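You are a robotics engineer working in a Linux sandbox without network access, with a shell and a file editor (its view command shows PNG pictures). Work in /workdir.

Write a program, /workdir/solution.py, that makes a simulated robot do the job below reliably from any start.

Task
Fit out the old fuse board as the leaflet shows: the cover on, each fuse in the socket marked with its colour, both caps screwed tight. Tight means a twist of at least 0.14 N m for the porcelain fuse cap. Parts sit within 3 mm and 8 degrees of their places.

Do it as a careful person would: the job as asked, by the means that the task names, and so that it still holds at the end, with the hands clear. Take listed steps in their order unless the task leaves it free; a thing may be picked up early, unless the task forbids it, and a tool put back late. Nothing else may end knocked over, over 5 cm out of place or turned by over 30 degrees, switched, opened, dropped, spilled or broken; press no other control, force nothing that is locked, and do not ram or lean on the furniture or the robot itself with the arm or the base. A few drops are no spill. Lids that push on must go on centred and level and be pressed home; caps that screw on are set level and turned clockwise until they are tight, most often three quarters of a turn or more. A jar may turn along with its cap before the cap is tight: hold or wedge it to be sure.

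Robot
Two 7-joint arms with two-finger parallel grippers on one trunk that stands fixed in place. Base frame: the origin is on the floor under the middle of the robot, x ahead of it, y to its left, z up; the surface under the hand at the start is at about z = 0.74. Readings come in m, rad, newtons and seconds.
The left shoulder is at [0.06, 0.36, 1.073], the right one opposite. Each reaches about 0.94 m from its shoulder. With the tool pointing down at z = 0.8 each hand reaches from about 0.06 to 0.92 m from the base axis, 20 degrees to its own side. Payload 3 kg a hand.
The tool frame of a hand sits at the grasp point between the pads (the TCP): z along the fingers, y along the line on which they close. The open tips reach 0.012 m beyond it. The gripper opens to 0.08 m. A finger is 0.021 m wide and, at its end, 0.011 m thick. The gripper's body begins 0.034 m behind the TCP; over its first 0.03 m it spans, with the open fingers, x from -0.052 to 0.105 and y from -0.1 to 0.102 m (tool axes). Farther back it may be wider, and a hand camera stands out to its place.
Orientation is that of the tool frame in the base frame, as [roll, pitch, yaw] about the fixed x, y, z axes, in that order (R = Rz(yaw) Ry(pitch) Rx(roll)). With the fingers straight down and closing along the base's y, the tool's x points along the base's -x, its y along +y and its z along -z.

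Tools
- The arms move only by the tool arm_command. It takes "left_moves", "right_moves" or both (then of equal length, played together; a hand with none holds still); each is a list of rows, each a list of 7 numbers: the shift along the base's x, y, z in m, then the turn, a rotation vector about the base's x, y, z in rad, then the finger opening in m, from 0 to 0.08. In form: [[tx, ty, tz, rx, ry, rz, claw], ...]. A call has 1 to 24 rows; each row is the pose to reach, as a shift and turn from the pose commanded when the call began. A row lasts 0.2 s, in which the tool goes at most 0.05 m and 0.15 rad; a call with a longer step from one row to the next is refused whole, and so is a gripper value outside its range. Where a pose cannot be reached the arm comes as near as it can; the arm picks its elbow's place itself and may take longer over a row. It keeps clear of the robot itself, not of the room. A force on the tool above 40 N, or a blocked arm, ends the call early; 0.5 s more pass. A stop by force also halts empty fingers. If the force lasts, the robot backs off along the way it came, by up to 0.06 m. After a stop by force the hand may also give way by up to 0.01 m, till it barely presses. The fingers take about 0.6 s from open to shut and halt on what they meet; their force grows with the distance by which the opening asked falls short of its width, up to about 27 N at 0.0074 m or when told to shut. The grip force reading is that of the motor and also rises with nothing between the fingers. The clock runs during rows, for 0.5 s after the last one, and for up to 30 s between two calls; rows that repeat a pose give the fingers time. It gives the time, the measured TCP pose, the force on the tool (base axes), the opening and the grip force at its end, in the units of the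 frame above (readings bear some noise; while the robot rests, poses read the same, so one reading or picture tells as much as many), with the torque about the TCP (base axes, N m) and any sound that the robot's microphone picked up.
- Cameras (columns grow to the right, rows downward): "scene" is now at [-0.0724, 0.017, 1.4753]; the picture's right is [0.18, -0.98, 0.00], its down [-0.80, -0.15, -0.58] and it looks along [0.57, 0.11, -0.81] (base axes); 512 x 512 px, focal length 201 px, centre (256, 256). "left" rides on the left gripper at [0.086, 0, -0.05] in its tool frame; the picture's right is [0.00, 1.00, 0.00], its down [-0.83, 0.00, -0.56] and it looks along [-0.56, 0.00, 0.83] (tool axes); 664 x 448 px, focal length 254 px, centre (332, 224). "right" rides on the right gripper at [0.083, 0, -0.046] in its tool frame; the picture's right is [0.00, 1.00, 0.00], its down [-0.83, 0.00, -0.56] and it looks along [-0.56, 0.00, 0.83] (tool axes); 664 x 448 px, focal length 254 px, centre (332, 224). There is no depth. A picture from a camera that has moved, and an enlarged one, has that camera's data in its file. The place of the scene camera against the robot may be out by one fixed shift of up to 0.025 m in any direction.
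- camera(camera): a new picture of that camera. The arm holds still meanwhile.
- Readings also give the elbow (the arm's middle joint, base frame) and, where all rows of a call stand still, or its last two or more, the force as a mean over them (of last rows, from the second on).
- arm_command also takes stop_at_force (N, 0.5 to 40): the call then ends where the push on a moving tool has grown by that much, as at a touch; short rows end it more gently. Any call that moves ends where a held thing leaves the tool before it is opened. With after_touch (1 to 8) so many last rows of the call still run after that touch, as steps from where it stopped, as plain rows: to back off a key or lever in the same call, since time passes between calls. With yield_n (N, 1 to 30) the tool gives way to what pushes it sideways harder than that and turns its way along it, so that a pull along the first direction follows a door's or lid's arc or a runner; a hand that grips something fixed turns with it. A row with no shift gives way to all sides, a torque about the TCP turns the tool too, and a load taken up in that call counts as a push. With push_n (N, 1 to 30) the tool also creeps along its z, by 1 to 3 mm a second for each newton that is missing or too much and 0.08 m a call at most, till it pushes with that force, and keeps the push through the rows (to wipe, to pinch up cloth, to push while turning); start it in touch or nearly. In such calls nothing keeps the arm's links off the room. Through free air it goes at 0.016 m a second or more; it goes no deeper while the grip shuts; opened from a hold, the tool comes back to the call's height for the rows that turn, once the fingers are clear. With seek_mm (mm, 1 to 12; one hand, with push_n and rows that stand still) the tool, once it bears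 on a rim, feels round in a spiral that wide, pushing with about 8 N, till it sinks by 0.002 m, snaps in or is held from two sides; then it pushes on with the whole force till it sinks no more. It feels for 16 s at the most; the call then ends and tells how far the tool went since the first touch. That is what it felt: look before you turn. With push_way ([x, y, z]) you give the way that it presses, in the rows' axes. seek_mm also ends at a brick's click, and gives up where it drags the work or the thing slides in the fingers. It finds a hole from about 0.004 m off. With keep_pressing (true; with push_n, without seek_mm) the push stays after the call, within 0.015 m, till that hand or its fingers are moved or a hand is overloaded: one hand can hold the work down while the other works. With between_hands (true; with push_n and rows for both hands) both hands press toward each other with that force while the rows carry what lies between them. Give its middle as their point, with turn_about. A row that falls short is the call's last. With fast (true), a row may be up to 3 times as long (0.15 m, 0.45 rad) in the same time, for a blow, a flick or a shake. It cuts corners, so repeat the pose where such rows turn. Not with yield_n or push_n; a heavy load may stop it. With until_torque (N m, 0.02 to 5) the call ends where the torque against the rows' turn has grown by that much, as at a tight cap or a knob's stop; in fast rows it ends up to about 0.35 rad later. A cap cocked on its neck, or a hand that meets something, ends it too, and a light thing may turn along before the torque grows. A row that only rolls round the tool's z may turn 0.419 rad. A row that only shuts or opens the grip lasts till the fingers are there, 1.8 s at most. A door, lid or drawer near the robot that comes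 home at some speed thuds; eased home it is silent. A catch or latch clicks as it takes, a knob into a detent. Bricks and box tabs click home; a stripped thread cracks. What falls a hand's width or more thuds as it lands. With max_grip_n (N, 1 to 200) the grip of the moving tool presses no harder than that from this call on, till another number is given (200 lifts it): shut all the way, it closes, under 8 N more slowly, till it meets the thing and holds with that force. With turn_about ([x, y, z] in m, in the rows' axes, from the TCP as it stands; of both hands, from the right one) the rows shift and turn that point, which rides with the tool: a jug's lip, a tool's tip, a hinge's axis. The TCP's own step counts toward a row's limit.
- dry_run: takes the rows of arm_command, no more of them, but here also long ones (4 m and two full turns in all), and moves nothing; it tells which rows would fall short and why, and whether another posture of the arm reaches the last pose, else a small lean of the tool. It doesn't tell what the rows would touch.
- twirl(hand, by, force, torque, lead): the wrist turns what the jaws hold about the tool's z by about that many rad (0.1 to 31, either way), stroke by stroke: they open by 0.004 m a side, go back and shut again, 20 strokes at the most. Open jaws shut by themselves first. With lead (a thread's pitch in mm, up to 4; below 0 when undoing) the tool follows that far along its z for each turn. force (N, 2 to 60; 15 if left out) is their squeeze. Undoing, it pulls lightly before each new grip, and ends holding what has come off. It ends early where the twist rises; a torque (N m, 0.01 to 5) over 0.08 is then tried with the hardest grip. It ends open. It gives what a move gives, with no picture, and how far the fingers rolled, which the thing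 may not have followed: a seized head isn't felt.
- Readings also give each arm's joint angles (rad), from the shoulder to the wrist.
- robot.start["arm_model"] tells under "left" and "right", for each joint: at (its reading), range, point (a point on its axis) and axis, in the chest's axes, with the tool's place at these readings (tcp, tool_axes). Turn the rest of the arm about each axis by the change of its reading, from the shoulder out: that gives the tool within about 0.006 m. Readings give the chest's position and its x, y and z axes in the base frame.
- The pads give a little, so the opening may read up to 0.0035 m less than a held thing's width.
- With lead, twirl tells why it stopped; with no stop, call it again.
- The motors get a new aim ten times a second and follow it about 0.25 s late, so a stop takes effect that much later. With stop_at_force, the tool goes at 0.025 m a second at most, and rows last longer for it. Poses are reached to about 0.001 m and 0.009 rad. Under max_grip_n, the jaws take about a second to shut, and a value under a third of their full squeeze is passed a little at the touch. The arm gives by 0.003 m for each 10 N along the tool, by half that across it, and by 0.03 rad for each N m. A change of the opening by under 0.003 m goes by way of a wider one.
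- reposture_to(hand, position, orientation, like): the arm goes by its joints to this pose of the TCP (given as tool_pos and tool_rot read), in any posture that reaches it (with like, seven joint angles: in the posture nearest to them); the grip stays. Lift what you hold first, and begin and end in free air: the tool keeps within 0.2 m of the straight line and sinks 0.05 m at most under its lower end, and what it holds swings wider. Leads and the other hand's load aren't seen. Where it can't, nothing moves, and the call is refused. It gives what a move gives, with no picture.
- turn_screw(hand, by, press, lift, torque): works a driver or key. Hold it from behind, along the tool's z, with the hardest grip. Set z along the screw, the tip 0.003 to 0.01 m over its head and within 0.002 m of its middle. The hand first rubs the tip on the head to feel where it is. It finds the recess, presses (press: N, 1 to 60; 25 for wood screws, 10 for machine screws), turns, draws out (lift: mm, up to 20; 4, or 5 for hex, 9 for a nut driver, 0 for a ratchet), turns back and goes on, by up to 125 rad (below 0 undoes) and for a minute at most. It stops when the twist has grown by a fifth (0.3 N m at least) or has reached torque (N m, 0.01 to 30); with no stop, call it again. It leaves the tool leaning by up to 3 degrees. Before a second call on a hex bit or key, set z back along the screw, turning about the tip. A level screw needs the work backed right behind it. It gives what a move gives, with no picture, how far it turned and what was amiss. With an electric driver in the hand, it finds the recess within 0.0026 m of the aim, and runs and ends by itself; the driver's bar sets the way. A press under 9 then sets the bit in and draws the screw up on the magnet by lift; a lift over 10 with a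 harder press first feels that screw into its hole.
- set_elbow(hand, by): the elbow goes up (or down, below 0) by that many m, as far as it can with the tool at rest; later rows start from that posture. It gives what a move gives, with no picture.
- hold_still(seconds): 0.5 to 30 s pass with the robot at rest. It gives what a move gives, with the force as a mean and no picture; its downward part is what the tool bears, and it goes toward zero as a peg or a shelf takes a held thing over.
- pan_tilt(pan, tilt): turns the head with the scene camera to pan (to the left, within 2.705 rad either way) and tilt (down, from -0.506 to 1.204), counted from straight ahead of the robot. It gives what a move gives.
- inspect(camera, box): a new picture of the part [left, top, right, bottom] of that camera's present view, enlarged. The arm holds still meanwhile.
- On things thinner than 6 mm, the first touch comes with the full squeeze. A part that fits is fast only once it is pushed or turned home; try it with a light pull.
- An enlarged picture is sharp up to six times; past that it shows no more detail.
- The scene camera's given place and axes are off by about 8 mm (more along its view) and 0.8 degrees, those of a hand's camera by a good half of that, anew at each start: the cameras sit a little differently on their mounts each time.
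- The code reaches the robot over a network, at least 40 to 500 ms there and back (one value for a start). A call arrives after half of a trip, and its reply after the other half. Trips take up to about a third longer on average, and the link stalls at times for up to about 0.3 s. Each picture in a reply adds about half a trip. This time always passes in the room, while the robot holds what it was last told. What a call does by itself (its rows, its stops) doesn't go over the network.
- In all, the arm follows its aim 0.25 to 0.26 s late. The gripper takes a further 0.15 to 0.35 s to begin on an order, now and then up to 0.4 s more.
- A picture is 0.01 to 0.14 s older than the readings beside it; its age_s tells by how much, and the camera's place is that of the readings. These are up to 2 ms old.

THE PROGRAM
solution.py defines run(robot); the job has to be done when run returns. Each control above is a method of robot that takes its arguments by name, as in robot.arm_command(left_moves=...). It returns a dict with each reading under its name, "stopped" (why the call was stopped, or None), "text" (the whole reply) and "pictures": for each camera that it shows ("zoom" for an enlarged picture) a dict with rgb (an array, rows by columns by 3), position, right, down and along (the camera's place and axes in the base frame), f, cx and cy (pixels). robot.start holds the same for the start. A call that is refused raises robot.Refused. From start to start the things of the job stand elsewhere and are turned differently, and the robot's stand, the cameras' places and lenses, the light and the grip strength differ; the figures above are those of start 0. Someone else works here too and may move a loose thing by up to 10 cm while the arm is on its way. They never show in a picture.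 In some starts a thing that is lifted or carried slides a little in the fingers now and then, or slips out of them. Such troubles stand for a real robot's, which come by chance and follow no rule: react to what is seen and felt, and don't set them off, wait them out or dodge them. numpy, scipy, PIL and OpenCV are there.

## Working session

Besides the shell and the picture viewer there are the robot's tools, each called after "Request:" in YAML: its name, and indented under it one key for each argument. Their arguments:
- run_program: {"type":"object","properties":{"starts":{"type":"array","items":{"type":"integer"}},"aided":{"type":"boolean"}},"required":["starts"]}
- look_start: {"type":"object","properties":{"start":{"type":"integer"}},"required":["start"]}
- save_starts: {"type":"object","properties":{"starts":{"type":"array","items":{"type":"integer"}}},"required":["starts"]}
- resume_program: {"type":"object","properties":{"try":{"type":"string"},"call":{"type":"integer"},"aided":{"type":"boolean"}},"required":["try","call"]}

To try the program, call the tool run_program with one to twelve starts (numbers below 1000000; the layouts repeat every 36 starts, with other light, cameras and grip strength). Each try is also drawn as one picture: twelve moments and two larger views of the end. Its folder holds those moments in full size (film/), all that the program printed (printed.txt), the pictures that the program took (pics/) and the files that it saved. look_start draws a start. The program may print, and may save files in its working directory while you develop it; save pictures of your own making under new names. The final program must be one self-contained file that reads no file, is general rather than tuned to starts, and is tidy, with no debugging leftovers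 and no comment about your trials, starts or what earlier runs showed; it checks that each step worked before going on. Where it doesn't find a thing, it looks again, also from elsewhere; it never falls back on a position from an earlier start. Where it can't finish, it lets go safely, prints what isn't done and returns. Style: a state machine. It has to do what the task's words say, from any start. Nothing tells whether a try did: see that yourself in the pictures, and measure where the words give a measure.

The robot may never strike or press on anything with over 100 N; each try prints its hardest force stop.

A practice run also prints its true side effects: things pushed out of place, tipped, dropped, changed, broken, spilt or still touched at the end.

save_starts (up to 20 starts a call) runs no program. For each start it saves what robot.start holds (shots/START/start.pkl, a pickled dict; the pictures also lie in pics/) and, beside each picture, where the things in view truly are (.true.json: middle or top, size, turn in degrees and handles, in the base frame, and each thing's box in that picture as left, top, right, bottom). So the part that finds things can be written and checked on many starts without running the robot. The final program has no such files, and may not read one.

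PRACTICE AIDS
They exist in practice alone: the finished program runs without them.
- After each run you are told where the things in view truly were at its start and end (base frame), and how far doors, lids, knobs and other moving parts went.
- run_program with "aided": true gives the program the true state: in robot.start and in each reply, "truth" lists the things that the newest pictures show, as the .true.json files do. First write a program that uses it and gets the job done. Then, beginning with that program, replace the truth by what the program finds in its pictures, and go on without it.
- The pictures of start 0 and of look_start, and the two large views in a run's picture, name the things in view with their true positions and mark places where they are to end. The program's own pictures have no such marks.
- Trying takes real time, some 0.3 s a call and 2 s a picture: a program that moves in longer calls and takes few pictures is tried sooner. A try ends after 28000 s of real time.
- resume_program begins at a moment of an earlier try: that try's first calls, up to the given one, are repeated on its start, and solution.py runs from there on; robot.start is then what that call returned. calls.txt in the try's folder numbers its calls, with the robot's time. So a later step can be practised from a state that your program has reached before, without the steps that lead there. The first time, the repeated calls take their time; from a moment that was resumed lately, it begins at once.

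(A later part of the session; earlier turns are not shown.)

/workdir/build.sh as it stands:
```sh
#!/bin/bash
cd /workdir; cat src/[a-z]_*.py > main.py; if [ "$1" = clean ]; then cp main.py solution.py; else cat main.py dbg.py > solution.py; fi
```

```bash
cd /workdir && cat src/g_job.py; cat dbg.py; cat inj.py
```

```text
# ---------------------------------------------------------------- the job

STEPS = ("cover", None), ("green fuse", "green"), ("red fuse", "red"), ("cap", "green"), ("cap", "red")
LOOKOUTS = np.array([(x, y, TABLE) for x, y in
                     ((0.6, -0.2), (0.5, 0.15), (0.8, 0.0), (0.8, -0.35), (0.45, -0.55), (0.35, -0.2))])
PATIENCE = 12  # setbacks in one step
IN_HAND = np.array([0.003, 0.001, 0.004, 0.01, 0.06, 0.01])
IN_PLACE = np.array([0.002, 0.002, 0.005, 0.12, 0.12, 0])


class Job:
    """A state machine: each state is a method that returns the next. A Setback leads to recover."""

    def __init__(self, robot):
        self.robot = robot
        readings = dict(robot.start)
        self.arms = [Arm(robot, side, readings) for side in ("right", "left")]
        self.first_views = [arm.first_view for arm in self.arms]
        self.scene = None
        self.steps = list(STEPS)
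        self.grips = grips(self.kind)
        self.plan = None
        self.in_hand = None  # the pose of the held part in the tool's axes
        self.on_board = False  # the step's part may be in its place
        self.proud = 0.0  # how far over its seat it was last seen
        self.tight = False
        self.setbacks = 0
        self.given_up = False

    def run(self):
        state = self.find_board
        while state:
            try:
                state = state()
            except (Setback, self.robot.Refused) as trouble:
                print(f"Setback in {state.__name__}: {trouble}")
                self.setbacks += 1
                state = None if state == self.finish else self.finish if self.given_up else self.recover
            if self.setbacks > PATIENCE and not self.given_up:
                state = self.give_up

    # -- states

    def find_board(self):
        self.rise(self.arms[0])
        self.rest(self.arms[1])
        for view in chain(self.first_views, map(self.look_at, LOOKOUTS)):
            boards = detect(view, "board")
            if boards and boards[0].score > SURE:
                self.scene = Scene(boards[0])
                return self.survey
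        raise Setback("the board is nowhere to be seen")

    def survey(self):
        """Look at the board from three sides and from close by: take stock, and fit the camera's mount."""
        arm, scene = self.arm, self.scene
        views, self.first_views, sights = self.first_views, [], []
        for roll in (-1.0, 0.0, 1.0):
            views.append(self.look_at(scene.board.at + 0.03 * UP, roll))
            sights.append(arm.look(scene.board.points))
        self.fit_mount(sights, 0.015)
        scene.survey(views)
        for roll in (1.7, 0.6):
            pose = arm.within_reach(pointing_down(scene.board.at + 0.14 * UP, arm.bearing(scene.board.at) + roll))
            if arm.clearance(pose, scene.obstacles(), arm.opening) > 0.01:
                self.travel(pose)
                sights.append(arm.look())
        self.fit_mount(sights, 0.006)
        arm.calibrated = True
        return self.choose

    def choose(self):
        """Settle which part comes next, which arm takes it, and how."""
        parts = self.candidates()
        if not parts:
            return self.search
        part = parts[0]
        self.plan = self.best_plan(part, [None])
        if not self.plan and (spots := self.handy_spots(part)):
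            self.plan = self.best_plan(part, spots[:6])
        if not self.plan:
            part.kind, part.score = "other", FAINT
            raise Setback(f"there is no way to take the {self.kind} where it stands")
        if self.plan.arm is not self.arm:
            self.rest(self.arm)
            self.arm = self.plan.arm
        return self.approach if self.arm.calibrated else self.survey

    def search(self):
        """Look round the table for the step's part."""
        for spot in [self.scene.board.at, *LOOKOUTS]:
            view = self.look_at(spot)
            self.scene.follow_board(view)
            self.scene.note(view)
            if self.candidates():
                return self.choose
        raise Setback(f"the {self.kind} is nowhere to be seen")

    def approach(self):
        """Go over the part and see whether all is still as planned."""
        plan, scene = self.plan, self.scene
        self.arm.opening = plan.grip.opening
        self.travel(backed(plan.pick, HOVER))
        view = self.arm.look()
        if plan.part in scene.loose:
            scene.loose.remove(plan.part)
        scene.follow_board(view)
        scene.note(view)
        found = [part for part in self.candidates() if distance(part.at, plan.part.at) < 0.01]
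        if not found:
            raise Setback(f"the {self.kind} is not where it was seen")
        plan.part = fit(found[0], [view], self.slack, 0.003)
        if plan.part.score < self.part.likeness:
            plan.part.kind, plan.part.score = "other", SURE
            raise Setback(f"this is no {self.kind}")
        _, plan.pick = best_pose(self.arm, self.kind, plan.part.pose, plan.grip.hold, scene.obstacles(plan.part),
                                 plan.grip.opening)
        if plan.pick is None:
            raise Setback("something is in the hand's way")
        return self.grasp

    def grasp(self):
        """Go down round the part, look once more, shut the fingers and lift."""
        arm, plan, part = self.arm, self.plan, self.plan.part
        hold = inverse(part.pose) @ plan.pick
        plan.grip.cost += 0.2  # if this comes to nothing, another grip gets its turn
        self.reach_down(plan.pick)
        fit(part, [arm.look(part.points)], self.slack, 0.003)
        if part.score < GLIMPSED or distance((part.pose @ hold)[:3, 3], plan.pick[:3, 3]) > 0.005:
            raise Setback(f"the {self.kind} is not between the fingers")
        arm.creep(part.pose @ hold)
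        self.in_hand = inverse(hold)
        self.in_hand[::2, 3] = (inverse(arm.pose) @ part.pose)[::2, 3]
        self.scene.loose.remove(part)
        arm.grip(0)
        self.check_hold()
        arm.go(raised(arm.pose, 0.01), arm.within_reach(raised(arm.pose, HOVER)))
        return self.carry

    def carry(self):
        """Bring the part over its place, and measure both it and the board there."""
        arm, scene = self.arm, self.scene
        self.check_hold()
        above = LONGEST_SLIDE + STEP + (self.part.entry if self.plan.spot is None else 0)
        goal = self.goal
        self.travel(raised(self.tool_for(goal), above))
        if self.plan.spot is not None:
            return self.put_down
        self.on_board = True
        if not scene.follow_board(self.look_past_part()):
            raise Setback("the board is not where it was")
        if distance(self.goal[:3, 3], goal[:3, 3]) > 0.01:
            return self.carry
        self.measure_hold()
        return self.insert

    def set_aside(self):
        """Find a free spot for the held part."""
        obstacles = self.scene.obstacles()
        for where in self.handy_spots(self.plan.part):
            if best_pose(self.arm, self.kind, where, inverse(self.in_hand), obstacles, self.plan.grip.opening)[0] < 2:
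                self.plan.spot, self.on_board = where, False
                return self.carry
        raise Setback(f"there is no room to put the {self.kind} down")

    def put_down(self):
        """Stand the part on the table, to take it anew from there."""
        self.measure_hold()
        self.arm.sink(raised(self.tool_for(self.goal), -0.002), 3 * STEP)
        self.scene.loose.append(self.held)
        self.let_go(self.plan.grip.opening)
        return self.finish if self.given_up else self.choose

    def insert(self):
        """Lower the part into its place; where it catches, feel for the way in."""
        arm = self.arm
        home = self.tool_for(self.goal)
        deepest = home[2, 3] + (THREAD_DEPTH if self.kind == "cap" else 0)
        limit = deepest - 0.003
        if self.kind != "cover":  # the fingers stop short of the socket's rim
            limit = max(limit, TABLE + RIM_TOP * MM - lowest(home, FINGER_BOXES) + 0.002)
            deepest = max(deepest, limit)
        arm.sink(raised(home, limit - home[2, 3]), home[2, 3] + self.part.entry + 2 * STEP - limit)
        self.check_hold()
        if arm.height > deepest + 0.0025:
            self.feel_in()
        if arm.height > deepest + 0.005:
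            arm.go(raised(arm.pose, 0.03))
            raise Setback(f"the {self.kind} did not go in")
        self.let_go(self.plan.grip.opening)
        return self.check

    def check(self):
        """See from two sides how the part sits, and what it still needs."""
        views = []
        for roll in (0.4, 1.8):
            self.travel(self.over_seat(HOVER, self.arm.mirror * roll))
            views.append(self.arm.look())
        if not self.scene.follow_board(*views):
            raise Setback("the board is not where it was")
        part = self.seen_in_place(views)
        self.on_board = part is not None
        if not part:
            raise Setback(f"the {self.kind} is not in its place")
        self.proud = part.at[2] - self.seat_pose[2, 3]
        if self.proud < 0.002 and (self.tight or self.kind != "cap"):
            return self.next_step
        self.setbacks += 1
        return self.tighten if self.kind == "cap" and self.proud < THREAD_DEPTH + 0.002 else self.seat

    def seat(self):
        """Take hold again, higher up, and work the part home."""
        self.arm.opening = opening = self.part.width + SPARE_OPENING
        pose = self.over_seat(self.proud, self.arm.mirror * (0.25, 1.8)[self.setbacks % 2])
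        if self.kind == "cover":
            pose = raised(self.tool_for(self.seat_pose, holding_at(self.part.tips_home)), self.proud)
        self.reach_down(pose)
        self.arm.creep(pose)
        self.arm.grip(0)
        self.feel_in()
        self.let_go(opening)
        return self.check

    def tighten(self):
        """Screw the cap down stroke by stroke, slowly near its end, until its twist rises."""
        arm = self.arm
        arm.opening = opening = self.part.width + 0.01
        proud, first_roll = self.proud, arm.mirror * MID_STROKE + STROKE / 2
        self.reach_down(self.over_seat(proud, first_roll))
        while proud > -THREAD_PITCH:
            arm.creep(self.over_seat(max(proud, 0), first_roll))
            arm.grip(0)
            step = 0.3 if proud > THREAD_PITCH * STROKE / (2 * np.pi) + 0.001 else 0.125
            if arm.screw(STROKE, step, THREAD_PITCH * (proud > 0), until_torque=0.12) and self.twist_home():
                self.tight = True
                break
            turned = first_roll - arm.roll
            proud -= THREAD_PITCH * max(turned, 1) / (2 * np.pi)
            arm.grip(opening)
            arm.screw(-turned, 0.4)
        self.let_go(opening)
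        return self.check

    def next_step(self):
        kind, label = self.steps.pop(0)
        self.scene.fitted[label] = kind
        self.scene.reshape_board()
        self.plan, self.on_board, self.tight, self.setbacks = None, False, False, 0
        if not self.steps:
            return self.finish
        self.grips = grips(self.kind)
        return self.choose

    def recover(self):
        """After a setback: get clear, look from above at the place where it happened, and go on from what is seen."""
        place = self.arm.pose[:3, 3] * (1, 1, 0) + TABLE * UP
        if not self.holding:
            self.let_go(max(self.arm.opening, 0.04))
        if not self.scene:
            return self.find_board
        view = self.look_at(place)
        self.scene.follow_board(view)
        if not self.arm.calibrated:
            return self.survey
        self.scene.note(view)
        if self.holding:
            self.plan.setbacks += 1
            return self.carry if self.plan.setbacks < 2 else self.set_aside
        return self.check if self.on_board else self.choose

    def give_up(self):
        self.given_up = True
        return self.set_aside if self.holding else self.finish

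    def finish(self):
        """Get the hand clear, and tell how the job stands."""
        left = ", ".join(f"{kind} ({label} socket)" if label else kind for kind, label in self.steps)
        print(f"Not done: {left}" if left else "The board is fitted out.")
        if self.holding:
            self.arm.go(raised(self.arm.pose, TABLE - self.held.points[:, 2].min()), stop_at_force=TOUCH)
        self.let_go(max(self.arm.opening, 0.04))
        self.rise(self.arm)
        return None

    # -- the step at hand

    @property
    def kind(self):
        return self.steps[0][0]

    @property
    def part(self):
        return PARTS[self.kind]

    @property
    def slack(self):
        return np.array([0.01, 0.01, 0.002, 0, 0, 0.1 * (self.kind == "cover")])

    @property
    def seat_pose(self):
        return self.scene.place_on_board(self.steps[0][1], self.part.seat)

    @property
    def goal(self):
        return self.seat_pose if self.plan.spot is None else self.plan.spot

    @property
    def held(self):
        return Thing(self.kind, self.arm.pose @ self.in_hand, SURE)

    @property
    def holding(self):
        return self.in_hand is not None and abs(self.arm.gap - self.plan.grip.width + 0.001) < 0.004

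    def candidates(self):
        return sorted((thing for thing in self.scene.loose if thing.kind == self.kind), key=lambda thing: -thing.score)

    # -- planning

    def best_plan(self, part, spots):
        """The cheapest way to bring a part to the board (spot None) or to one of these spots."""
        obstacles, best = self.scene.obstacles(part), None
        for arm, grip in product(self.arms, sorted(self.grips, key=lambda grip: grip.cost)):
            cost = grip.cost + 0.5 * (arm is not self.arm)
            if (best and cost > best.cost) or (spots[0] is None and not grip.fits):
                continue
            pick_cost, pick = best_pose(arm, self.kind, part.pose, grip.hold, obstacles, grip.opening)
            for spot in spots if pick is not None else ():
                where = self.seat_pose if spot is None else spot
                total = cost + pick_cost + best_pose(arm, self.kind, where, grip.hold, obstacles,
                                                     None if spot is None else grip.opening)[0]
                if total < (best.cost if best else np.inf):
                    best = Plan(total, arm, part, grip, pick, spot)
        return best

    def handy_spots(self, part):
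        """Poses on the free table, near the board, from which the part could be fitted with the plainest grip."""
        obstacles, grip, found = self.scene.obstacles(part), self.grips[0], []
        arm = min(self.arms, key=lambda arm: distance(arm.shoulder, self.scene.board.at))
        for spot in self.scene.free_spots(part.radius, part)[:150:3]:
            where = frame(spot, rotvec(part.pose))
            cost = best_pose(arm, self.kind, where, grip.hold, obstacles, grip.opening)[0]
            found.append((cost + distance(spot, self.scene.board.at) + distance(spot, part.at), where))
        return [where for cost, where in sorted(found, key=lambda entry: entry[0]) if cost < np.inf]

    def tool_for(self, goal, hold=None):
        """The tool pose that has the part at this goal."""
        hold = inverse(self.in_hand) if hold is None else hold
        pose = best_pose(self.arm, self.kind, goal, hold, self.scene.obstacles())[1]
        if pose is None:
            raise Setback(f"the {self.kind} cannot be brought to its place as it is held")
        return pose

    def over_seat(self, height, roll):
        """The tool pose with this roll, upright and this high over where it would hold the seated part."""
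        return self.arm.join(np.r_[self.arm.split(raised(self.seat_pose @ holding_at(self.part.tips_home), height))[:6], roll])

    # -- looking

    def look_at(self, spot, roll=0.0):
        self.rise(self.arm)
        if not self.holding:
            self.arm.opening = 0.08
        self.arm.go(self.arm.viewpoint(spot, roll))
        return self.look_past_part()

    def look_past_part(self):
        view = self.arm.look()
        if self.holding:
            view.hide(self.held.points)
        return view

    def fit_mount(self, sights, within):
        """Fit the board and the camera's mount to several pictures at once."""
        for share in (1, 0.4):
            fit(self.scene.board, sights, FLAT, within * share, mount_slack=np.repeat((0.004, 0.006), 3))
        if self.scene.board.score < SURE:
            self.arm.mount[:] = 0
            raise Setback("the pictures of the board do not agree")

    def measure_hold(self):
        """Find the part in the fingers, where it may have slid down or swung round."""
        tool, held = self.arm.pose, self.held
        view = self.arm.look(np.vstack([held.points, held.points - LONGEST_SLIDE * UP]))
        for swings in ((0,), (0.2, -0.2), (0.45, -0.45, 0.7, -0.7)):
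            tries = [fit(Thing(self.kind, raised(tool @ frame(turn=(0, angle, 0)) @ self.in_hand, -slide)),
                         [view], IN_HAND, 0.003, tool, self.scene.board)
                     for angle, slide in product(swings, np.linspace(0, LONGEST_SLIDE, 6))]
            best = max(tries, key=lambda thing: thing.score - 10 * distance(thing.at, held.at))
            if best.score > FAINT:
                self.in_hand = inverse(tool) @ best.pose
                return

    def seen_in_place(self, views):
        """The step's part as the pictures show it on the board, or None."""
        shape = SHAPES["cover"][:1] if self.kind == "cover" else None
        tries = [fit(Thing(self.kind, raised(self.seat_pose, proud), shape=shape,
                           hidden_below=-1 if shape else RIM_TOP * MM - self.part.seat - proud + 0.001),
                     views, IN_PLACE, 0.004, behind=self.scene.board) for proud in np.arange(5) * 0.004]
        best = max(tries, key=lambda thing: thing.score)
        return best if best.score > self.part.likeness else None

    # -- moving

    def rise(self, arm):
        if arm.height < OVER_ALL - 0.01:
            arm.go(arm.within_reach(raised(arm.pose, OVER_ALL - arm.height)))

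    def rest(self, arm):
        self.rise(arm)
        arm.go(arm.resting)

    def travel(self, goal):
        """Move to a pose by the lowest route that keeps clear of all things."""
        arm, obstacles = self.arm, self.scene.obstacles()
        start = arm.pose
        load = None if self.in_hand is None else Thing(self.kind, self.in_hand).points
        routes = [[goal]] + [[arm.within_reach(raised(pose, max(0, height - pose[2, 3]))) for pose in (start, goal)]
                             + [goal] for height in (0.89, 0.96, OVER_ALL)]

        def risk(route):
            gaps = np.array([arm.clearance(pose, obstacles, max(arm.opening, arm.gap), load)
                             for pose in arm.path([start, *route], 0.015)])
            return (np.maximum(1 - gaps / ROOMY, 0) ** 3 + 0.005).sum()

        if arm.go(*min(routes, key=risk)):
            raise Setback("the arm did not get to its pose")

    def reach_down(self, pose):
        """Bring the open fingers down along their length, to a last step from the pose."""
        self.travel(backed(pose, HOVER))
        if self.arm.go(backed(pose, STEP), stop_at_force=TOUCH):
            raise Setback("the fingers did not get down")

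    def feel_in(self):
        self.arm.rows([np.zeros(6)] * 4, push_n=6, seek_mm=3, push_way=[0, 0, -1])

    def twist_home(self):
        """Turn on by small steps while measuring the twist; tells whether it got high enough."""
        twists = []
        for _ in range(12):
            self.arm.screw(0.04, 0.04)
            twists.append(self.arm.twist)
            self.arm.grip(0)
            twists.append(self.arm.twist)
            if np.mean(twists[-4:]) > TIGHT_TWIST and len(twists) >= 4:
                return True
        return False

    def let_go(self, opening):
        """Open the fingers and draw them back."""
        self.in_hand = None
        self.arm.grip(opening)
        if self.arm.height < 0.87:
            self.arm.go(backed(self.arm.pose, HOVER), pace=0.5)

    def check_hold(self):
        if not self.holding:
            raise Setback(f"the {self.kind} is not in the fingers")


def run(robot):
    Job(robot).run()


# ---- development hooks
import pickle as _pickle, functools as _ft, time as _time
np.set_printoptions(precision=3, suppress=True, linewidth=200)
_count = [0]
_look = Arm.look
_log = open("log.txt", "w")
_job = [None]
def _p(*a):
    print(*a, file=_log); _log.flush()
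def _saving_look(self, zoom_on=None):
    view = _look(self, zoom_on)
    j = _job[0]
    _pickle.dump(dict(rgb=np.uint8(view.rgb), focal=view.focal, centre=view.centre, given=view.given, tool=view.tool, gap=self.gap, mount=view.mount.copy(), side=self.side, t=self.readings["t"],
                      in_hand=j.in_hand, step=j.steps[:1], board=j.scene and (j.scene.board.pose, j.scene.board.shape)), open("v%03d.pkl" % _count[0], "wb"))
    _p("    v%03d" % _count[0], "zoom" if zoom_on is not None else "whole")
    _count[0] += 1
    return view
Arm.look = _saving_look
_call = Arm.call
def _logging_call(self, control, **a):
    r = _call(self, control, **a)
    rows = a.get(self.side + "_moves", [])
    _p("      %.1f %s %d rows %s pos %s gap %.4f F %s %s %s" % (r["t"], control, len(rows), {k: v for k, v in a.items() if not k.endswith("moves")} or "", np.round(self.pose[:3, 3], 4).tolist(), self.gap, str(r[self.side + "_ft_force"]) + " Tz %.2f" % self.twist, (r["stopped"] or "")[:90],
        " | ".join(l for l in r["text"].split("\n") if any(w in l for w in ("short", "sound", "rolled", "since", "heard")))))
    return r
Arm.call = _logging_call
_fit = fit
def fit(thing, views, slack, start_within, *a, **k):
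    before = thing.at.copy()
    _fit(thing, views, slack, start_within, *a, **k)
    import sys
    who = sys._getframe(1).f_code.co_name
    if who != "detect":
        _p("      fit[%s] %s score %.2f at %s moved %s tilt %.1f" % (who, thing.kind, thing.score, np.round(thing.at, 4).tolist(), np.round((thing.at - before) * 1000, 1), np.degrees(np.arccos(min(1, thing.pose[2, 2])))))
    return thing
def _wrap(name):
    f = getattr(Job, name)
    @_ft.wraps(f)
    def g(self):
        _job[0] = self
        _p("%.1f %s %s" % (self.arm.readings["t"], name.upper(), self.steps[:1])); t0 = _time.process_time()
        try:
            nxt = f(self)
        except Exception as e:
            _p("  !!", repr(e)); raise
        if name in ("survey", "search", "approach", "recover") and self.scene:
            _p("   loose:", [(t.kind, np.round(t.at[:2], 3).tolist(), round(t.score, 2)) for t in self.scene.loose])
        if name == "survey":
            _p("   leaflets:", [(np.round(t.at[:2], 3).tolist(), round(np.degrees(rotvec(t.pose)[2]))) for t in self.scene.leaflets], self.scene.labels, self.arm.mount * 1000)
        if name == "choose" and self.plan:
            p = self.plan; _p("   plan: cost %.2f %s pick %s gripcost %.2f spot %s" % (p.cost, p.arm.side, p.arm.split(p.pick), p.grip.cost, None if p.spot is None else p.spot[:3, 3]))
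        if _time.process_time() - t0 > 3: _p("   cpu %.1f" % (_time.process_time() - t0))
        return nxt
    setattr(Job, name, g)
for _n in "find_board survey choose search approach grasp carry set_aside put_down insert check seat tighten next_step recover give_up finish".split():
    _wrap(_n)


# ---- injected troubles (development only)
_rng = np.random.default_rng(int(_time.time() * 1000) % 2 ** 31)
_state = [None]
_armed = {}
def _truth(r):
    for t in r.get("truth") or []:
        if t.get("tilt", 0) > 3 or t["foot_top_z"][0] > 0.745 and "blue" not in t["name"] and "cover" not in t["name"]:
            _p("      TRUTH", t)
_call2 = Arm.call
def _call3(self, control, **a):
    r = _call2(self, control, **a)
    if control == "camera":
        _pickle.dump(r.get("truth"), open("t%03d.pkl" % _count[0], "wb"))
        if _state[0] in ("recover", "approach", "check"): _truth(r)
    return r
Arm.call = _call3
_rows = Arm.rows
def _dropping_rows(self, rows, **o):
    j = _job[0]
    key = len(j.steps)
    if key not in _armed:
        _armed[key] = _rng.choice(["grasp", "carry"], p=[LIFT_SHARE, 1 - LIFT_SHARE]) if _rng.random() < DROP.get(j.kind if j.steps else None, 0) else None
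    if j.steps and j.holding and self.opening == 0 and _armed[key] == _state[0] and np.linalg.norm(rows[-1][:3]) > 0.03:
        _armed[key] = None
        k = _rng.integers(0, len(rows))
        moves = [[*map(float, row), 0.0] for row in rows[:k]] + [[*map(float, row), float(j.plan.grip.width + 0.008)] for row in (list(rows) + [rows[-1]] * 3)[k:k + 4]]
        if _state[0] == "grasp":
            moves = [[*map(float, np.array(rows[-1]) * f), 0.0] for f in np.array([0.5, 1]) * _rng.uniform(0.3, 1)]
            moves += [moves[-1][:6] + [float(j.plan.grip.width + 0.008)]] * 3
        _p("   INJECT drop in", _state[0], k, "of", len(rows))
        self.call("arm_command", **{self.side + "_moves": moves[:24]})
        _rows(self, [np.zeros(6)])
        return True
    return _rows(self, rows, **o)
Arm.rows = _dropping_rows
def _track(name):
    f = getattr(Job, name)
    @_ft.wraps(f)
    def g(self):
        _state[0] = name
        return f(self)
    setattr(Job, name, g)
for _n in "find_board survey choose search approach grasp carry set_aside put_down insert check seat tighten next_step recover give_up finish".split():
    _track(_n)
_tool_for = Job.tool_for
_skewed = {}
def _skew_tool_for(self, goal, hold=None):
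    pose = _tool_for(self, goal, hold)
    if _state[0] == "insert" and SKEW.get(self.kind) and len(self.steps) not in _skewed:
        a = _rng.uniform(0, 6.28); d = _rng.uniform(*SKEW[self.kind]); _skewed[len(self.steps)] = 1
        _p("   INJECT skew %.1f mm" % (d * 1000))
        pose = frame((d * np.cos(a), d * np.sin(a), 0)) @ pose
    return pose
Job.tool_for = _skew_tool_for
DROP, SKEW, LIFT_SHARE = {}, {}, 0.35
```

```bash
cd /workdir && cp -r src bak/src_1055_e6 && ./build.sh && cat ed.py lg.sh && ls runs | tail -20
```

```text
def sub(f,a,b):
    f='/workdir/src/'+f; s=open(f).read(); assert s.count(a)==1,(f,s.count(a),a); open(f,'w').write(s.replace(a,b))
def between(f,a,b,new):
    f='/workdir/src/'+f; s=open(f).read(); assert s.count(a)==1,(f,a); i=s.index(a); j=s.index(b,i+1); open(f,'w').write(s[:i]+new+s[j:])
#!/bin/bash
# lg.sh run from to : compact log
cut -c1-${4:-200} runs/$1/log.txt | sed -n "$2,$3p" | grep -v -E "arm_command 1 rows  pos.*Tz -?[0-9.]+ *$" | sed -e 's/arm_command //' -e 's/stopped in row/SIR/' -e 's/(right hand): //' -e 's/^      / /'
022_start10
022_start15
022_start16
022_start17
022_start18
022_start20
022_start34
022_start5
022_start7
023_start0
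024_start34
025_start34
026_start34
027_start1
027_start11
027_start12
027_start14
027_start3
027_start8
028_start3
```

Request:
run_program:
  starts: [36,56,70,47,38,40,45,55]

```text
start 36: the program ran to its end; ended at 426 s after 259 calls; force stops 0; side effects: none; picture: runs/029_start36/film.png
truly, at the start (base frame, m): slate fuse board middle [0.603, -0.035, 0.771], turned 59.0 degrees; two-hole fuse cover middle [0.843, -0.325, 0.758], turned 37.0 degrees; red bottle fuse middle [0.588, 0.13, 0.765], turned 88.0 degrees; green bottle fuse middle [0.695, -0.154, 0.765], turned 7.0 degrees; porcelain fuse cap middle [0.659, 0.245, 0.756], turned -138.0 degrees; porcelain fuse cap middle [0.741, -0.119, 0.756], turned -88.0 degrees; blue bottle fuse middle [0.449, 0.088, 0.771], turned 135.0 degrees; wooden fuse stand middle [0.449, 0.088, 0.753], turned -45.0 degrees
truly, at the end (base frame, m): slate fuse board middle [0.605, -0.036, 0.771], turned 59.0 degrees; two-hole fuse cover middle [0.592, -0.028, 0.779], turned 59.0 degrees; red bottle fuse middle [0.607, -0.001, 0.794], turned 59.0 degrees; green bottle fuse middle [0.575, -0.054, 0.794], turned 20.0 degrees; porcelain fuse cap middle [0.575, -0.054, 0.809], turned -56.0 degrees; porcelain fuse cap middle [0.607, -0.001, 0.809], turned 114.0 degrees; blue bottle fuse middle [0.449, 0.088, 0.771], turned 135.0 degrees; wooden fuse stand middle [0.449, 0.088, 0.753], turned -45.0 degrees; fuse board leaflet middle [0.926, 0.12, 0.873], turned -48.0 degrees
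The board is fitted out.

start 56: the program ran to its end; ended at 493 s after 284 calls; force stops 0; side effects: none; picture: runs/029_start56/film.png
truly, at the start (base frame, m): slate fuse board middle [0.652, -0.024, 0.771], turned 161.0 degrees; two-hole fuse cover middle [0.9, -0.115, 0.758], turned 134.0 degrees; red bottle fuse middle [0.404, 0.038, 0.765], turned 153.0 degrees; green bottle fuse middle [0.519, 0.319, 0.765], turned -67.0 degrees; porcelain fuse cap middle [0.509, 0.07, 0.756], turned -131.0 degrees; porcelain fuse cap middle [0.726, 0.115, 0.756], turned -95.0 degrees; fuse board leaflet middle [0.774, 0.284, 0.873], turned -49.0 degrees; blue bottle fuse middle [0.414, 0.124, 0.771], turned 135.0 degrees; wooden fuse stand middle [0.414, 0.124, 0.753], turned -45.0 degrees
truly, at the end (base frame, m): slate fuse board middle [0.649, -0.024, 0.771], turned 161.0 degrees; two-hole fuse cover middle [0.644, -0.039, 0.779], turned 161.0 degrees; red bottle fuse middle [0.615, -0.029, 0.794], turned 102.0 degrees; green bottle fuse middle [0.673, -0.049, 0.794], turned -56.0 degrees; porcelain fuse cap middle [0.673, -0.05, 0.809], turned -27.0 degrees; porcelain fuse cap middle [0.615, -0.029, 0.809], turned 11.0 degrees; blue bottle fuse middle [0.414, 0.124, 0.771], turned 135.0 degrees; wooden fuse stand middle [0.414, 0.124, 0.753], turned -45.0 degrees; fuse board leaflet middle [0.774, 0.284, 0.873], turned -49.0 degrees
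Setback in approach: something is in the hand's way
The board is fitted out.

start 70: the program ran to its end; ended at 222 s after 150 calls; force stops 0; side effects: none; picture: runs/029_start70/film.png
truly, at the start (base frame, m): slate fuse board middle [0.672, -0.093, 0.771], turned 40.0 degrees; two-hole fuse cover middle [0.817, -0.286, 0.758], turned 55.0 degrees; red bottle fuse middle [0.363, 0.081, 0.765], turned 7.0 degrees; green bottle fuse middle [0.556, 0.003, 0.765], turned -68.0 degrees; porcelain fuse cap middle [0.593, -0.225, 0.756], turned 24.0 degrees; porcelain fuse cap middle [0.91, -0.151, 0.756], turned 16.0 degrees; blue bottle fuse middle [0.449, 0.018, 0.771], turned 135.0 degrees; wooden fuse stand middle [0.449, 0.018, 0.753], turned -45.0 degrees; fuse board leaflet middle [0.879, 0.147, 0.873], turned -48.0 degrees
truly, at the end (base frame, m): slate fuse board middle [0.672, -0.093, 0.771], turned 40.0 degrees; two-hole fuse cover middle [0.756, -0.18, 0.767], turned 46.0 degrees; red bottle fuse middle [0.363, 0.081, 0.765], turned 7.0 degrees; green bottle fuse middle [0.556, 0.003, 0.765], turned -68.0 degrees; porcelain fuse cap middle [0.593, -0.225, 0.756], turned 24.0 degrees; porcelain fuse cap middle [0.91, -0.151, 0.756], turned 16.0 degrees; blue bottle fuse middle [0.449, 0.018, 0.771], turned 135.0 degrees; wooden fuse stand middle [0.449, 0.018, 0.753], turned -45.0 degrees
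Setback in carry: the arm did not get to its pose
Setback in approach: the cover is not where it was seen
Setback in approach: the cover is not where it was seen
Setback in approach: the cover is not where it was seen
Setback in approach: the cover is not where it was seen
Setback in approach: the cover is not where it was seen
Setback in approach: the cover is not where it was seen
Setback in approach: the cover is not where it was seen
Setback in approach: the cover is not where it was seen
Setback in search: the cover is nowhere to be seen
Setback in approach: the cover is not where it was seen
Setback in approach: the cover is not where it was seen
Setback in search: the cover is nowhere to be seen
Not done: cover, green fuse (green socket), red fuse (red socket), cap (green socket), cap (red socket)

start 47: the program ran to its end; ended at 540 s after 291 calls; force stops 0; side effects: none; picture: runs/029_start47/film.png
truly, at the start (base frame, m): slate fuse board middle [0.452, -0.161, 0.771], turned -96.0 degrees; two-hole fuse cover middle [0.405, -0.424, 0.758], turned -75.0 degrees; red bottle fuse middle [0.54, 0.001, 0.765], turned 49.0 degrees; green bottle fuse middle [0.497, 0.001, 0.765], turned -5.0 degrees; porcelain fuse cap middle [0.509, 0.128, 0.756], turned -34.0 degrees; porcelain fuse cap middle [0.573, -0.242, 0.756], turned -88.0 degrees; fuse board leaflet middle [0.726, -0.173, 0.873], turned -86.0 degrees; blue bottle fuse middle [0.38, 0.045, 0.771], turned 90.0 degrees; wooden fuse stand middle [0.38, 0.045, 0.753], turned -90.0 degrees
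truly, at the end (base frame, m): slate fuse board middle [0.452, -0.162, 0.771], turned -96.0 degrees; two-hole fuse cover middle [0.469, -0.164, 0.779], turned -96.0 degrees; red bottle fuse middle [0.465, -0.194, 0.794], turned 85.0 degrees; green bottle fuse middle [0.472, -0.133, 0.794], turned 32.0 degrees; porcelain fuse cap middle [0.509, 0.128, 0.756], turned -34.0 degrees; porcelain fuse cap middle [0.472, -0.133, 0.809], turned 135.0 degrees; porcelain switch insert middle [0.39, -0.73, 0.764], turned -65.0 degrees; knurled brass ring middle [0.52, -0.78, 0.744], turned 90.0 degrees; oak switch block middle [0.43, -0.921, 0.755], turned -87.0 degrees; switch leaflet middle [0.719, -0.92, 0.873], turned -90.0 degrees
Setback in approach: the cover is not where it was seen
Setback in approach: the cap is not where it was seen
Setback in approach: the cap is not where it was seen
Setback in approach: the cap is not where it was seen
Setback in approach: the cap is not where it was seen
Setback in search: the cap is nowhere to be seen
Setback in search: the cap is nowhere to be seen
Setback in approach: the cap is not where it was seen
Setback in approach: the cap is not where it was seen
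Setback in approach: the cap is not where it was seen
Setback in approach: the cap is not where it was seen
Setback in approach: the cap is not where it was seen
Setback in approach: the cap is not where it was seen
Setback in approach: the cap is not where it was seen
Not done: cap (red socket)

start 38: the program ran to its end; ended at 490 s after 274 calls; force stops 0; side effects: none; picture: runs/029_start38/film.png
truly, at the start (base frame, m): slate fuse board middle [0.345, -0.446, 0.771], turned -64.0 degrees; two-hole fuse cover middle [0.356, -0.682, 0.758], turned -167.0 degrees; red bottle fuse middle [0.41, -0.197, 0.765], turned -140.0 degrees; green bottle fuse middle [0.483, -0.447, 0.765], turned -163.0 degrees; porcelain fuse cap middle [0.447, -0.273, 0.756], turned -28.0 degrees; porcelain fuse cap middle [0.524, -0.599, 0.756], turned 49.0 degrees; fuse board leaflet middle [0.721, -0.413, 0.873], turned -96.0 degrees; blue bottle fuse middle [0.33, -0.205, 0.771], turned 90.0 degrees; wooden fuse stand middle [0.33, -0.205, 0.753], turned -90.0 degrees
truly, at the end (base frame, m): slate fuse board middle [0.341, -0.444, 0.771], turned -64.0 degrees; two-hole fuse cover middle [0.355, -0.437, 0.779], turned -64.0 degrees; red bottle fuse middle [0.369, -0.465, 0.794], turned -100.0 degrees; green bottle fuse middle [0.341, -0.409, 0.794], turned 81.0 degrees; porcelain fuse cap middle [0.369, -0.464, 0.809], turned 168.0 degrees; porcelain fuse cap middle [0.341, -0.409, 0.809], turned -97.0 degrees; blue bottle fuse middle [0.33, -0.205, 0.771], turned 90.0 degrees; wooden fuse stand middle [0.33, -0.205, 0.753], turned -90.0 degrees; fuse board leaflet middle [0.721, -0.413, 0.873], turned -96.0 degrees
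Setback in carry: the cover is not in the fingers
The board is fitted out.

start 40: the program ran to its end; ended at 378 s after 244 calls; force stops 0; side effects: none; picture: runs/029_start40/film.png
truly, at the start (base frame, m): slate fuse board middle [0.682, -0.05, 0.771], turned 16.0 degrees; two-hole fuse cover middle [0.813, -0.208, 0.758], turned 130.0 degrees; red bottle fuse middle [0.675, 0.182, 0.765], turned 114.0 degrees; green bottle fuse middle [0.514, 0.179, 0.765], turned 147.0 degrees; porcelain fuse cap middle [0.595, 0.189, 0.756], turned -83.0 degrees; porcelain fuse cap middle [0.876, -0.088, 0.756], turned -179.0 degrees; blue bottle fuse middle [0.52, 0.088, 0.771], turned 135.0 degrees; wooden fuse stand middle [0.52, 0.088, 0.753], turned -45.0 degrees
truly, at the end (base frame, m): slate fuse board middle [0.681, -0.051, 0.771], turned 16.0 degrees; two-hole fuse cover middle [0.677, -0.035, 0.779], turned 17.0 degrees; red bottle fuse middle [0.706, -0.027, 0.794], turned -155.0 degrees; green bottle fuse middle [0.647, -0.044, 0.794], turned 162.0 degrees; porcelain fuse cap middle [0.734, 0.17, 0.756], turned -114.0 degrees; porcelain fuse cap middle [0.647, -0.044, 0.809], turned -100.0 degrees; blue bottle fuse middle [0.52, 0.088, 0.771], turned 135.0 degrees; wooden fuse stand middle [0.52, 0.088, 0.753], turned -45.0 degrees
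Setback in approach: the cap is not where it was seen
Setback in carry: the cap is not in the fingers
Setback in choose: there is no way to take the cap where it stands
Setback in choose: there is no way to take the cap where it stands
Setback in choose: there is no way to take the cap where it stands
Setback in choose: there is no way to take the cap where it stands
Setback in choose: there is no way to take the cap where it stands
Setback in choose: there is no way to take the cap where it stands
Setback in choose: there is no way to take the cap where it stands
Setback in choose: there is no way to take the cap where it stands
Setback in choose: there is no way to take the cap where it stands
Setback in choose: there is no way to take the cap where it stands
Setback in choose: there is no way to take the cap where it stands
Setback in choose: there is no way to take the cap where it stands
Not done: cap (red socket)

start 45: the program ran to its end; ended at 485 s after 282 calls; force stops 0; side effects: none; picture: runs/029_start45/film.png
truly, at the start (base frame, m): slate fuse board middle [0.725, -0.118, 0.771], turned -40.0 degrees; two-hole fuse cover middle [0.888, -0.264, 0.758], turned -89.0 degrees; red bottle fuse middle [0.618, 0.02, 0.765], turned -151.0 degrees; green bottle fuse middle [0.647, -0.2, 0.765], turned -155.0 degrees; porcelain fuse cap middle [0.531, 0.024, 0.756], turned -62.0 degrees; porcelain fuse cap middle [0.679, -0.267, 0.756], turned -67.0 degrees; blue bottle fuse middle [0.484, -0.018, 0.771], turned 135.0 degrees; wooden fuse stand middle [0.484, -0.018, 0.753], turned -45.0 degrees; fuse board leaflet middle [0.946, 0.052, 0.873], turned -56.0 degrees
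truly, at the end (base frame, m): slate fuse board middle [0.725, -0.117, 0.771], turned -40.0 degrees; two-hole fuse cover middle [0.736, -0.106, 0.779], turned -39.0 degrees; red bottle fuse middle [0.76, -0.125, 0.794], turned -120.0 degrees; green bottle fuse middle [0.711, -0.086, 0.794], turned -169.0 degrees; porcelain fuse cap middle [0.759, -0.125, 0.809], turned 68.0 degrees; porcelain fuse cap middle [0.711, -0.085, 0.809], turned 116.0 degrees; fuse board leaflet middle [0.946, 0.052, 0.873], turned -56.0 degrees; blue bottle fuse middle [0.484, -0.018, 0.771], turned 135.0 degrees; wooden fuse stand middle [0.484, -0.018, 0.753], turned -45.0 degrees
Setback in approach: the cover is not where it was seen
The board is fitted out.

start 55: the program ran to its end; ended at 173 s after 104 calls; force stops 0; side effects: none; picture: runs/029_start55/film.png
truly, at the start (base frame, m): slate fuse board middle [0.732, -0.153, 0.771], turned -165.0 degrees; two-hole fuse cover middle [0.891, -0.26, 0.758], turned 71.0 degrees; red bottle fuse middle [0.595, -0.088, 0.765], turned 102.0 degrees; green bottle fuse middle [0.648, -0.025, 0.765], turned -42.0 degrees; porcelain fuse cap middle [0.631, 0.034, 0.756], turned 35.0 degrees; porcelain fuse cap middle [0.808, -0.35, 0.756], turned -49.0 degrees; blue bottle fuse middle [0.484, -0.018, 0.771], turned 135.0 degrees; wooden fuse stand middle [0.484, -0.018, 0.753], turned -45.0 degrees; fuse board leaflet middle [0.919, 0.079, 0.873], turned -60.0 degrees
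truly, at the end (base frame, m): slate fuse board middle [0.732, -0.153, 0.771], turned -165.0 degrees; two-hole fuse cover middle [0.891, -0.26, 0.758], turned 71.0 degrees; red bottle fuse middle [0.595, -0.088, 0.765], turned 102.0 degrees; green bottle fuse middle [0.648, -0.025, 0.765], turned -42.0 degrees; porcelain fuse cap middle [0.631, 0.034, 0.756], turned 35.0 degrees; porcelain fuse cap middle [0.808, -0.35, 0.756], turned -49.0 degrees; porcelain switch insert middle [1.039, -0.559, 0.764], turned -20.0 degrees
Setback in approach: something is in the hand's way
Setback in approach: something is in the hand's way
Setback in approach: something is in the hand's way
Setback in approach: something is in the hand's way
Setback in approach: something is in the hand's way
Setback in approach: something is in the hand's way
Setback in approach: something is in the hand's way
Setback in approach: something is in the hand's way
Setback in approach: something is in the hand's way
Setback in approach: something is in the hand's way
Setback in approach: something is in the hand's way
Setback in approach: something is in the hand's way
Setback in approach: something is in the hand's way
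Not done: cover, green fuse (green socket), red fuse (red socket), cap (green socket), cap (red socket)
```

```bash
cd /workdir && ./lg.sh 029_start70 1 400 230 | grep -v "fit\[follow_board\]" | head -120
```

```text
0.0 FIND_BOARD [('cover', None)]
 2.4 2 rows  pos [0.5856, 0.1137, 1.0509] gap 0.0801 F [0.0, 0.3, 0.5] Tz 0.00  
 6.0 15 rows  pos [0.2291, 0.5498, 1.1013] gap 0.0801 F [0.9, 0.1, 0.9] Tz 0.01  
6.0 SURVEY [('cover', None)]
 9.0 9 rows  pos [0.4921, 0.0343, 1.0494] gap 0.0800 F [0.5, 0.3, -0.6] Tz -0.02  
    v000 whole
    v001 zoom
 11.5 8 rows  pos [0.4727, -0.1788, 1.0503] gap 0.0800 F [0.1, 0.1, -0.8] Tz -0.02  
    v002 whole
    v003 zoom
 14.1 8 rows  pos [0.6421, -0.3133, 1.0506] gap 0.0800 F [0.0, -0.4, 0.4] Tz 0.00  
    v004 whole
    v005 zoom
 fit[fit_mount] board score 0.93 at [0.6729, -0.0931, 0.74] moved [-6.8 -2.2  0. ] tilt 0.0
 fit[fit_mount] board score 0.93 at [0.6729, -0.0931, 0.74] moved [-0.  0.  0.] tilt 0.0
 26.8 7 rows  pos [0.6734, -0.0931, 0.879] gap 0.0800 F [-0.4, -0.4, 1.1] Tz 0.01  
    v006 whole
 29.4 8 rows  pos [0.6726, -0.0928, 0.8804] gap 0.0800 F [0.1, 0.7, 0.6] Tz 0.01  
    v007 whole
 fit[fit_mount] board score 0.95 at [0.6729, -0.0931, 0.74] moved [-0.1 -0.   0. ] tilt 0.0
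 fit[fit_mount] board score 0.95 at [0.6729, -0.0931, 0.74] moved [0. 0. 0.] tilt 0.0
   loose: [('cap', [0.91, -0.155], 1.0), ('cap', [0.592, -0.224], 1.0), ('stand', [0.452, 0.019], 0.98), ('cover', [0.816, -0.288], 0.93), ('red fuse', [0.366, 0.083], 0.91), ('green fuse', [0.557, 0.003], 0.82), ('cap', [0.972, -
   leaflets: [([0.887, 0.144], 40)] ('green', 'red') [-1.383 -2.347  1.705  4.794  4.14  -4.918]
   cpu 11.3
29.4 CHOOSE [('cover', None)]
   plan: cost 0.58 right pick [ 0.095  0.759  0.759  0.    -0.     0.     0.063] gripcost 0.00 spot None
29.4 APPROACH [('cover', None)]
 32.1 6 rows  pos [0.8159, -0.2875, 0.819] gap 0.0679 F [-0.6, -0.2, 0.1] Tz 0.01  
    v008 whole
 fit[approach] cover score 0.73 at [0.818, -0.2865, 0.7385] moved [ 0.6  0.9 -1.5] tilt 0.0
   loose: [('cap', [0.592, -0.224], 1.0), ('cap', [0.91, -0.154], 0.99), ('stand', [0.452, 0.019], 0.98), ('red fuse', [0.366, 0.083], 0.91), ('green fuse', [0.557, 0.003], 0.82), ('cover', [0.818, -0.287], 0.73), ('cap', [0.972, 
32.1 GRASP [('cover', None)]
 36.3 2 rows {'stop_at_force': 4} pos [0.8186, -0.2868, 0.7595] gap 0.0679 F [-0.5, 0.3, 0.2] Tz 0.03  
    v009 zoom
 fit[grasp] cover score 0.67 at [0.8181, -0.2862, 0.7396] moved [0.1 0.3 1.1] tilt 0.0
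 37.4 1 rows {'stop_at_force': 4} pos [0.8179, -0.2862, 0.7597] gap 0.0679 F [-0.2, 0.6, 0.1] Tz 0.02  
 40.3 2 rows  pos [0.8177, -0.286, 0.8196] gap 0.0535 F [0.2, 0.5, -0.1] Tz -0.02  
40.3 CARRY [('cover', None)]
 43.0 6 rows  pos [0.6624, -0.083, 0.8515] gap 0.0000 F [0.6, 0.6, -1.0] Tz 0.02 SIR 6 the held thing left the tool; the commanded pose is now the 
  !! Setback('the arm did not get to its pose')
43.0 RECOVER [('cover', None)]
 45.8 4 rows  pos [0.6636, -0.083, 0.9114] gap 0.0402 F [0.6, 0.6, -0.3] Tz 0.04  
 47.2 4 rows  pos [0.663, -0.0829, 1.0503] gap 0.0402 F [-0.6, 0.2, 0.2] Tz -0.01  
 49.3 7 rows  pos [0.4285, -0.1904, 1.0492] gap 0.0801 F [-0.3, -0.2, -0.3] Tz 0.01  
    v010 whole
   loose: [('cap', [0.913, -0.151], 1.0), ('stand', [0.449, 0.018], 0.96), ('red fuse', [0.363, 0.081], 0.95), ('cap', [0.595, -0.225], 0.95), ('green fuse', [0.557, 0.004], 0.74), ('cap', [0.972, -0.5], 0.41), ('cover', [0.775, -
49.3 CHOOSE [('cover', None)]
   plan: cost 1.41 right pick [ 0.236  0.718  0.759  0.    -0.     0.    -0.222] gripcost 0.25 spot None
49.3 APPROACH [('cover', None)]
 54.6 10 rows  pos [0.7582, -0.1907, 0.8205] gap 0.0679 F [0.3, -0.2, 1.1] Tz 0.03  
    v011 whole
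  !! Setback('the cover is not where it was seen')
54.6 RECOVER [('cover', None)]
 58.1 4 rows  pos [0.7579, -0.1913, 0.8795] gap 0.0679 F [-0.2, 0.3, 0.5] Tz 0.04  
 59.5 4 rows  pos [0.7576, -0.1915, 1.0489] gap 0.0679 F [1.3, -0.3, 0.4] Tz -0.01  
 62.2 6 rows  pos [0.5087, -0.2505, 1.0512] gap 0.0797 F [-0.3, -0.5, -0.9] Tz 0.01  
    v012 whole
   loose: [('cap', [0.912, -0.151], 1.0), ('cap', [0.594, -0.225], 1.0), ('stand', [0.449, 0.018], 0.96), ('red fuse', [0.363, 0.081], 0.95), ('green fuse', [0.556, 0.003], 0.8), ('stand', [0.465, 0.002], 0.42), ('cap', [0.972, -0
62.2 CHOOSE [('cover', None)]
   plan: cost 1.41 right pick [ 0.236  0.718  0.759  0.    -0.     0.    -0.222] gripcost 0.25 spot None
62.2 SEARCH [('cover', None)]
 64.4 3 rows  pos [0.4374, -0.1948, 1.0502] gap 0.0797 F [-0.2, 0.0, 0.0] Tz -0.01  
    v013 whole
   loose: [('cap', [0.912, -0.151], 1.0), ('cap', [0.595, -0.225], 1.0), ('red fuse', [0.364, 0.081], 0.93), ('stand', [0.449, 0.017], 0.91), ('green fuse', [0.556, 0.003], 0.87), ('cover', [0.774, -0.175], 0.43), ('stand', [0.465
64.4 CHOOSE [('cover', None)]
   plan: cost 1.42 right pick [ 0.236  0.717  0.759  0.    -0.     0.    -0.228] gripcost 0.25 spot None
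64.4 APPROACH [('cover', None)]
 69.3 10 rows  pos [0.7571, -0.1919, 0.8182] gap 0.0677 F [0.7, -0.3, 1.1] Tz -0.03  
    v014 whole
  !! Setback('the cover is not where it was seen')
69.3 RECOVER [('cover', None)]
 72.1 4 rows  pos [0.7569, -0.1912, 0.8791] gap 0.0677 F [0.1, -0.4, 0.8] Tz 0.03  
 74.2 4 rows  pos [0.7572, -0.1902, 1.05] gap 0.0677 F [-0.3, 0.6, 0.1] Tz 0.01  
 76.1 6 rows  pos [0.5075, -0.2505, 1.048] gap 0.0802 F [1.2, -0.4, -1.4] Tz 0.01  
    v015 whole
   loose: [('cap', [0.913, -0.151], 1.0), ('cap', [0.595, -0.225], 1.0), ('red fuse', [0.364, 0.081], 0.93), ('stand', [0.449, 0.017], 0.91), ('green fuse', [0.557, 0.004], 0.77), ('stand', [0.465, 0.002], 0.42), ('cap', [0.975, -
76.1 CHOOSE [('cover', None)]
   plan: cost 1.42 right pick [ 0.236  0.717  0.759  0.    -0.     0.    -0.228] gripcost 0.25 spot None
76.1 SEARCH [('cover', None)]
 78.3 3 rows  pos [0.4375, -0.1942, 1.0504] gap 0.0802 F [0.4, 0.1, 0.2] Tz 0.00  
    v016 whole
   loose: [('cap', [0.912, -0.151], 1.0), ('stand', [0.449, 0.018], 0.97), ('cap', [0.594, -0.225], 0.95), ('red fuse', [0.363, 0.081], 0.93), ('green fuse', [0.556, 0.004], 0.85), ('stand', [0.465, 0.002], 0.42), ('cap', [0.975, 
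78.3 CHOOSE [('cover', None)]
   plan: cost 1.43 right pick [ 0.237  0.717  0.759  0.    -0.     0.    -0.22 ] gripcost 0.25 spot None
78.3 APPROACH [('cover', None)]
 83.6 10 rows  pos [0.7576, -0.1921, 0.8209] gap 0.0680 F [0.0, -0.6, 0.1] Tz 0.01  
    v017 whole
  !! Setback('the cover is not where it was seen')
83.6 RECOVER [('cover', None)]
 86.5 4 rows  pos [0.7567, -0.1928, 0.8801] gap 0.0680 F [0.1, -0.4, 0.2] Tz 0.01  
 87.9 4 rows  pos [0.7572, -0.1927, 1.0504] gap 0.0680 F [0.3, -0.3, -1.3] Tz -0.03  
 89.7 6 rows  pos [0.5074, -0.2518, 1.0491] gap 0.0799 F [0.3, -0.4, -0.1] Tz 0.03  
    v018 whole
   loose: [('cap', [0.912, -0.15], 1.0), ('cap', [0.595, -0.225], 1.0), ('stand', [0.449, 0.018], 0.97), ('red fuse', [0.363, 0.081], 0.93), ('green fuse', [0.556, 0.004], 0.88), ('stand', [0.465, 0.002], 0.42), ('cap', [0.975, -0
89.7 CHOOSE [('cover', None)]
   plan: cost 1.43 right pick [ 0.237  0.717  0.759  0.    -0.     0.    -0.22 ] gripcost 0.25 spot None
89.7 SEARCH [('cover', None)]
 91.8 3 rows  pos [0.438, -0.1931, 1.0513] gap 0.0799 F [-0.5, 0.2, 0.1] Tz 0.04  
    v019 whole
   loose: [('cap', [0.911, -0.151], 1.0), ('cap', [0.594, -0.226], 0.95), ('stand', [0.449, 0.017], 0.92), ('red fuse', [0.363, 0.081], 0.91), ('green fuse', [0.556, 0.004], 0.86), ('cap', [0.974, -0.514], 0.45), ('stand', [0.465,
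91.8 CHOOSE [('cover', None)]
   plan: cost 1.43 right pick [ 0.236  0.716  0.759  0.    -0.     0.    -0.225] gripcost 0.25 spot None
91.8 APPROACH [('cover', None)]
 96.0 10 rows  pos [0.756, -0.1926, 0.8192] gap 0.0680 F [-0.2, 0.3, 0.1] Tz 0.01  
    v020 whole
  !! Setback('the cover is not where it was seen')
96.0 RECOVER [('cover', None)]
 98.8 4 rows  pos [0.757, -0.1921, 0.8786] gap 0.0680 F [0.6, 0.1, 0.2] Tz -0.01  
 101.0 4 rows  pos [0.7574, -0.1925, 1.0493] gap 0.0680 F [-0.1, 1.2, -0.5] Tz 0.02  
 103.5 6 rows  pos [0.5062, -0.2496, 1.0503] gap 0.0801 F [-0.9, -0.2, 0.2] Tz -0.02  
    v021 whole
   loose: [('cap', [0.912, -0.151], 1.0), ('cap', [0.594, -0.225], 1.0), ('green fuse', [0.556, 0.003], 0.93), ('stand', [0.449, 0.017], 0.92), ('red fuse', [0.363, 0.081], 0.91), ('cap', [0.974, -0.514], 0.45), ('stand', [0.465, 
103.5 CHOOSE [('cover', None)]
   plan: cost 1.43 right pick [ 0.236  0.716  0.759  0.    -0.     0.    -0.225] gripcost 0.25 spot None
103.5 SEARCH [('cover', None)]
 105.8 3 rows  pos [0.4381, -0.1945, 1.0499] gap 0.0801 F [-0.3, -0.8, 0.3] Tz -0.02  
    v022 whole
   loose: [('cap', [0.911, -0.151], 1.0), ('red fuse', [0.363, 0.081], 0.98), ('cap', [0.594, -0.226], 0.95), ('stand', [0.449, 0.018], 0.93), ('green fuse', [0.557, 0.004], 0.78), ('cap', [0.974, -0.514], 0.45), ('stand', [0.465,
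105.8 CHOOSE [('cover', None)]
   plan: cost 1.42 right pick [ 0.236  0.717  0.759  0.    -0.     0.    -0.213] gripcost 0.25 spot None
```

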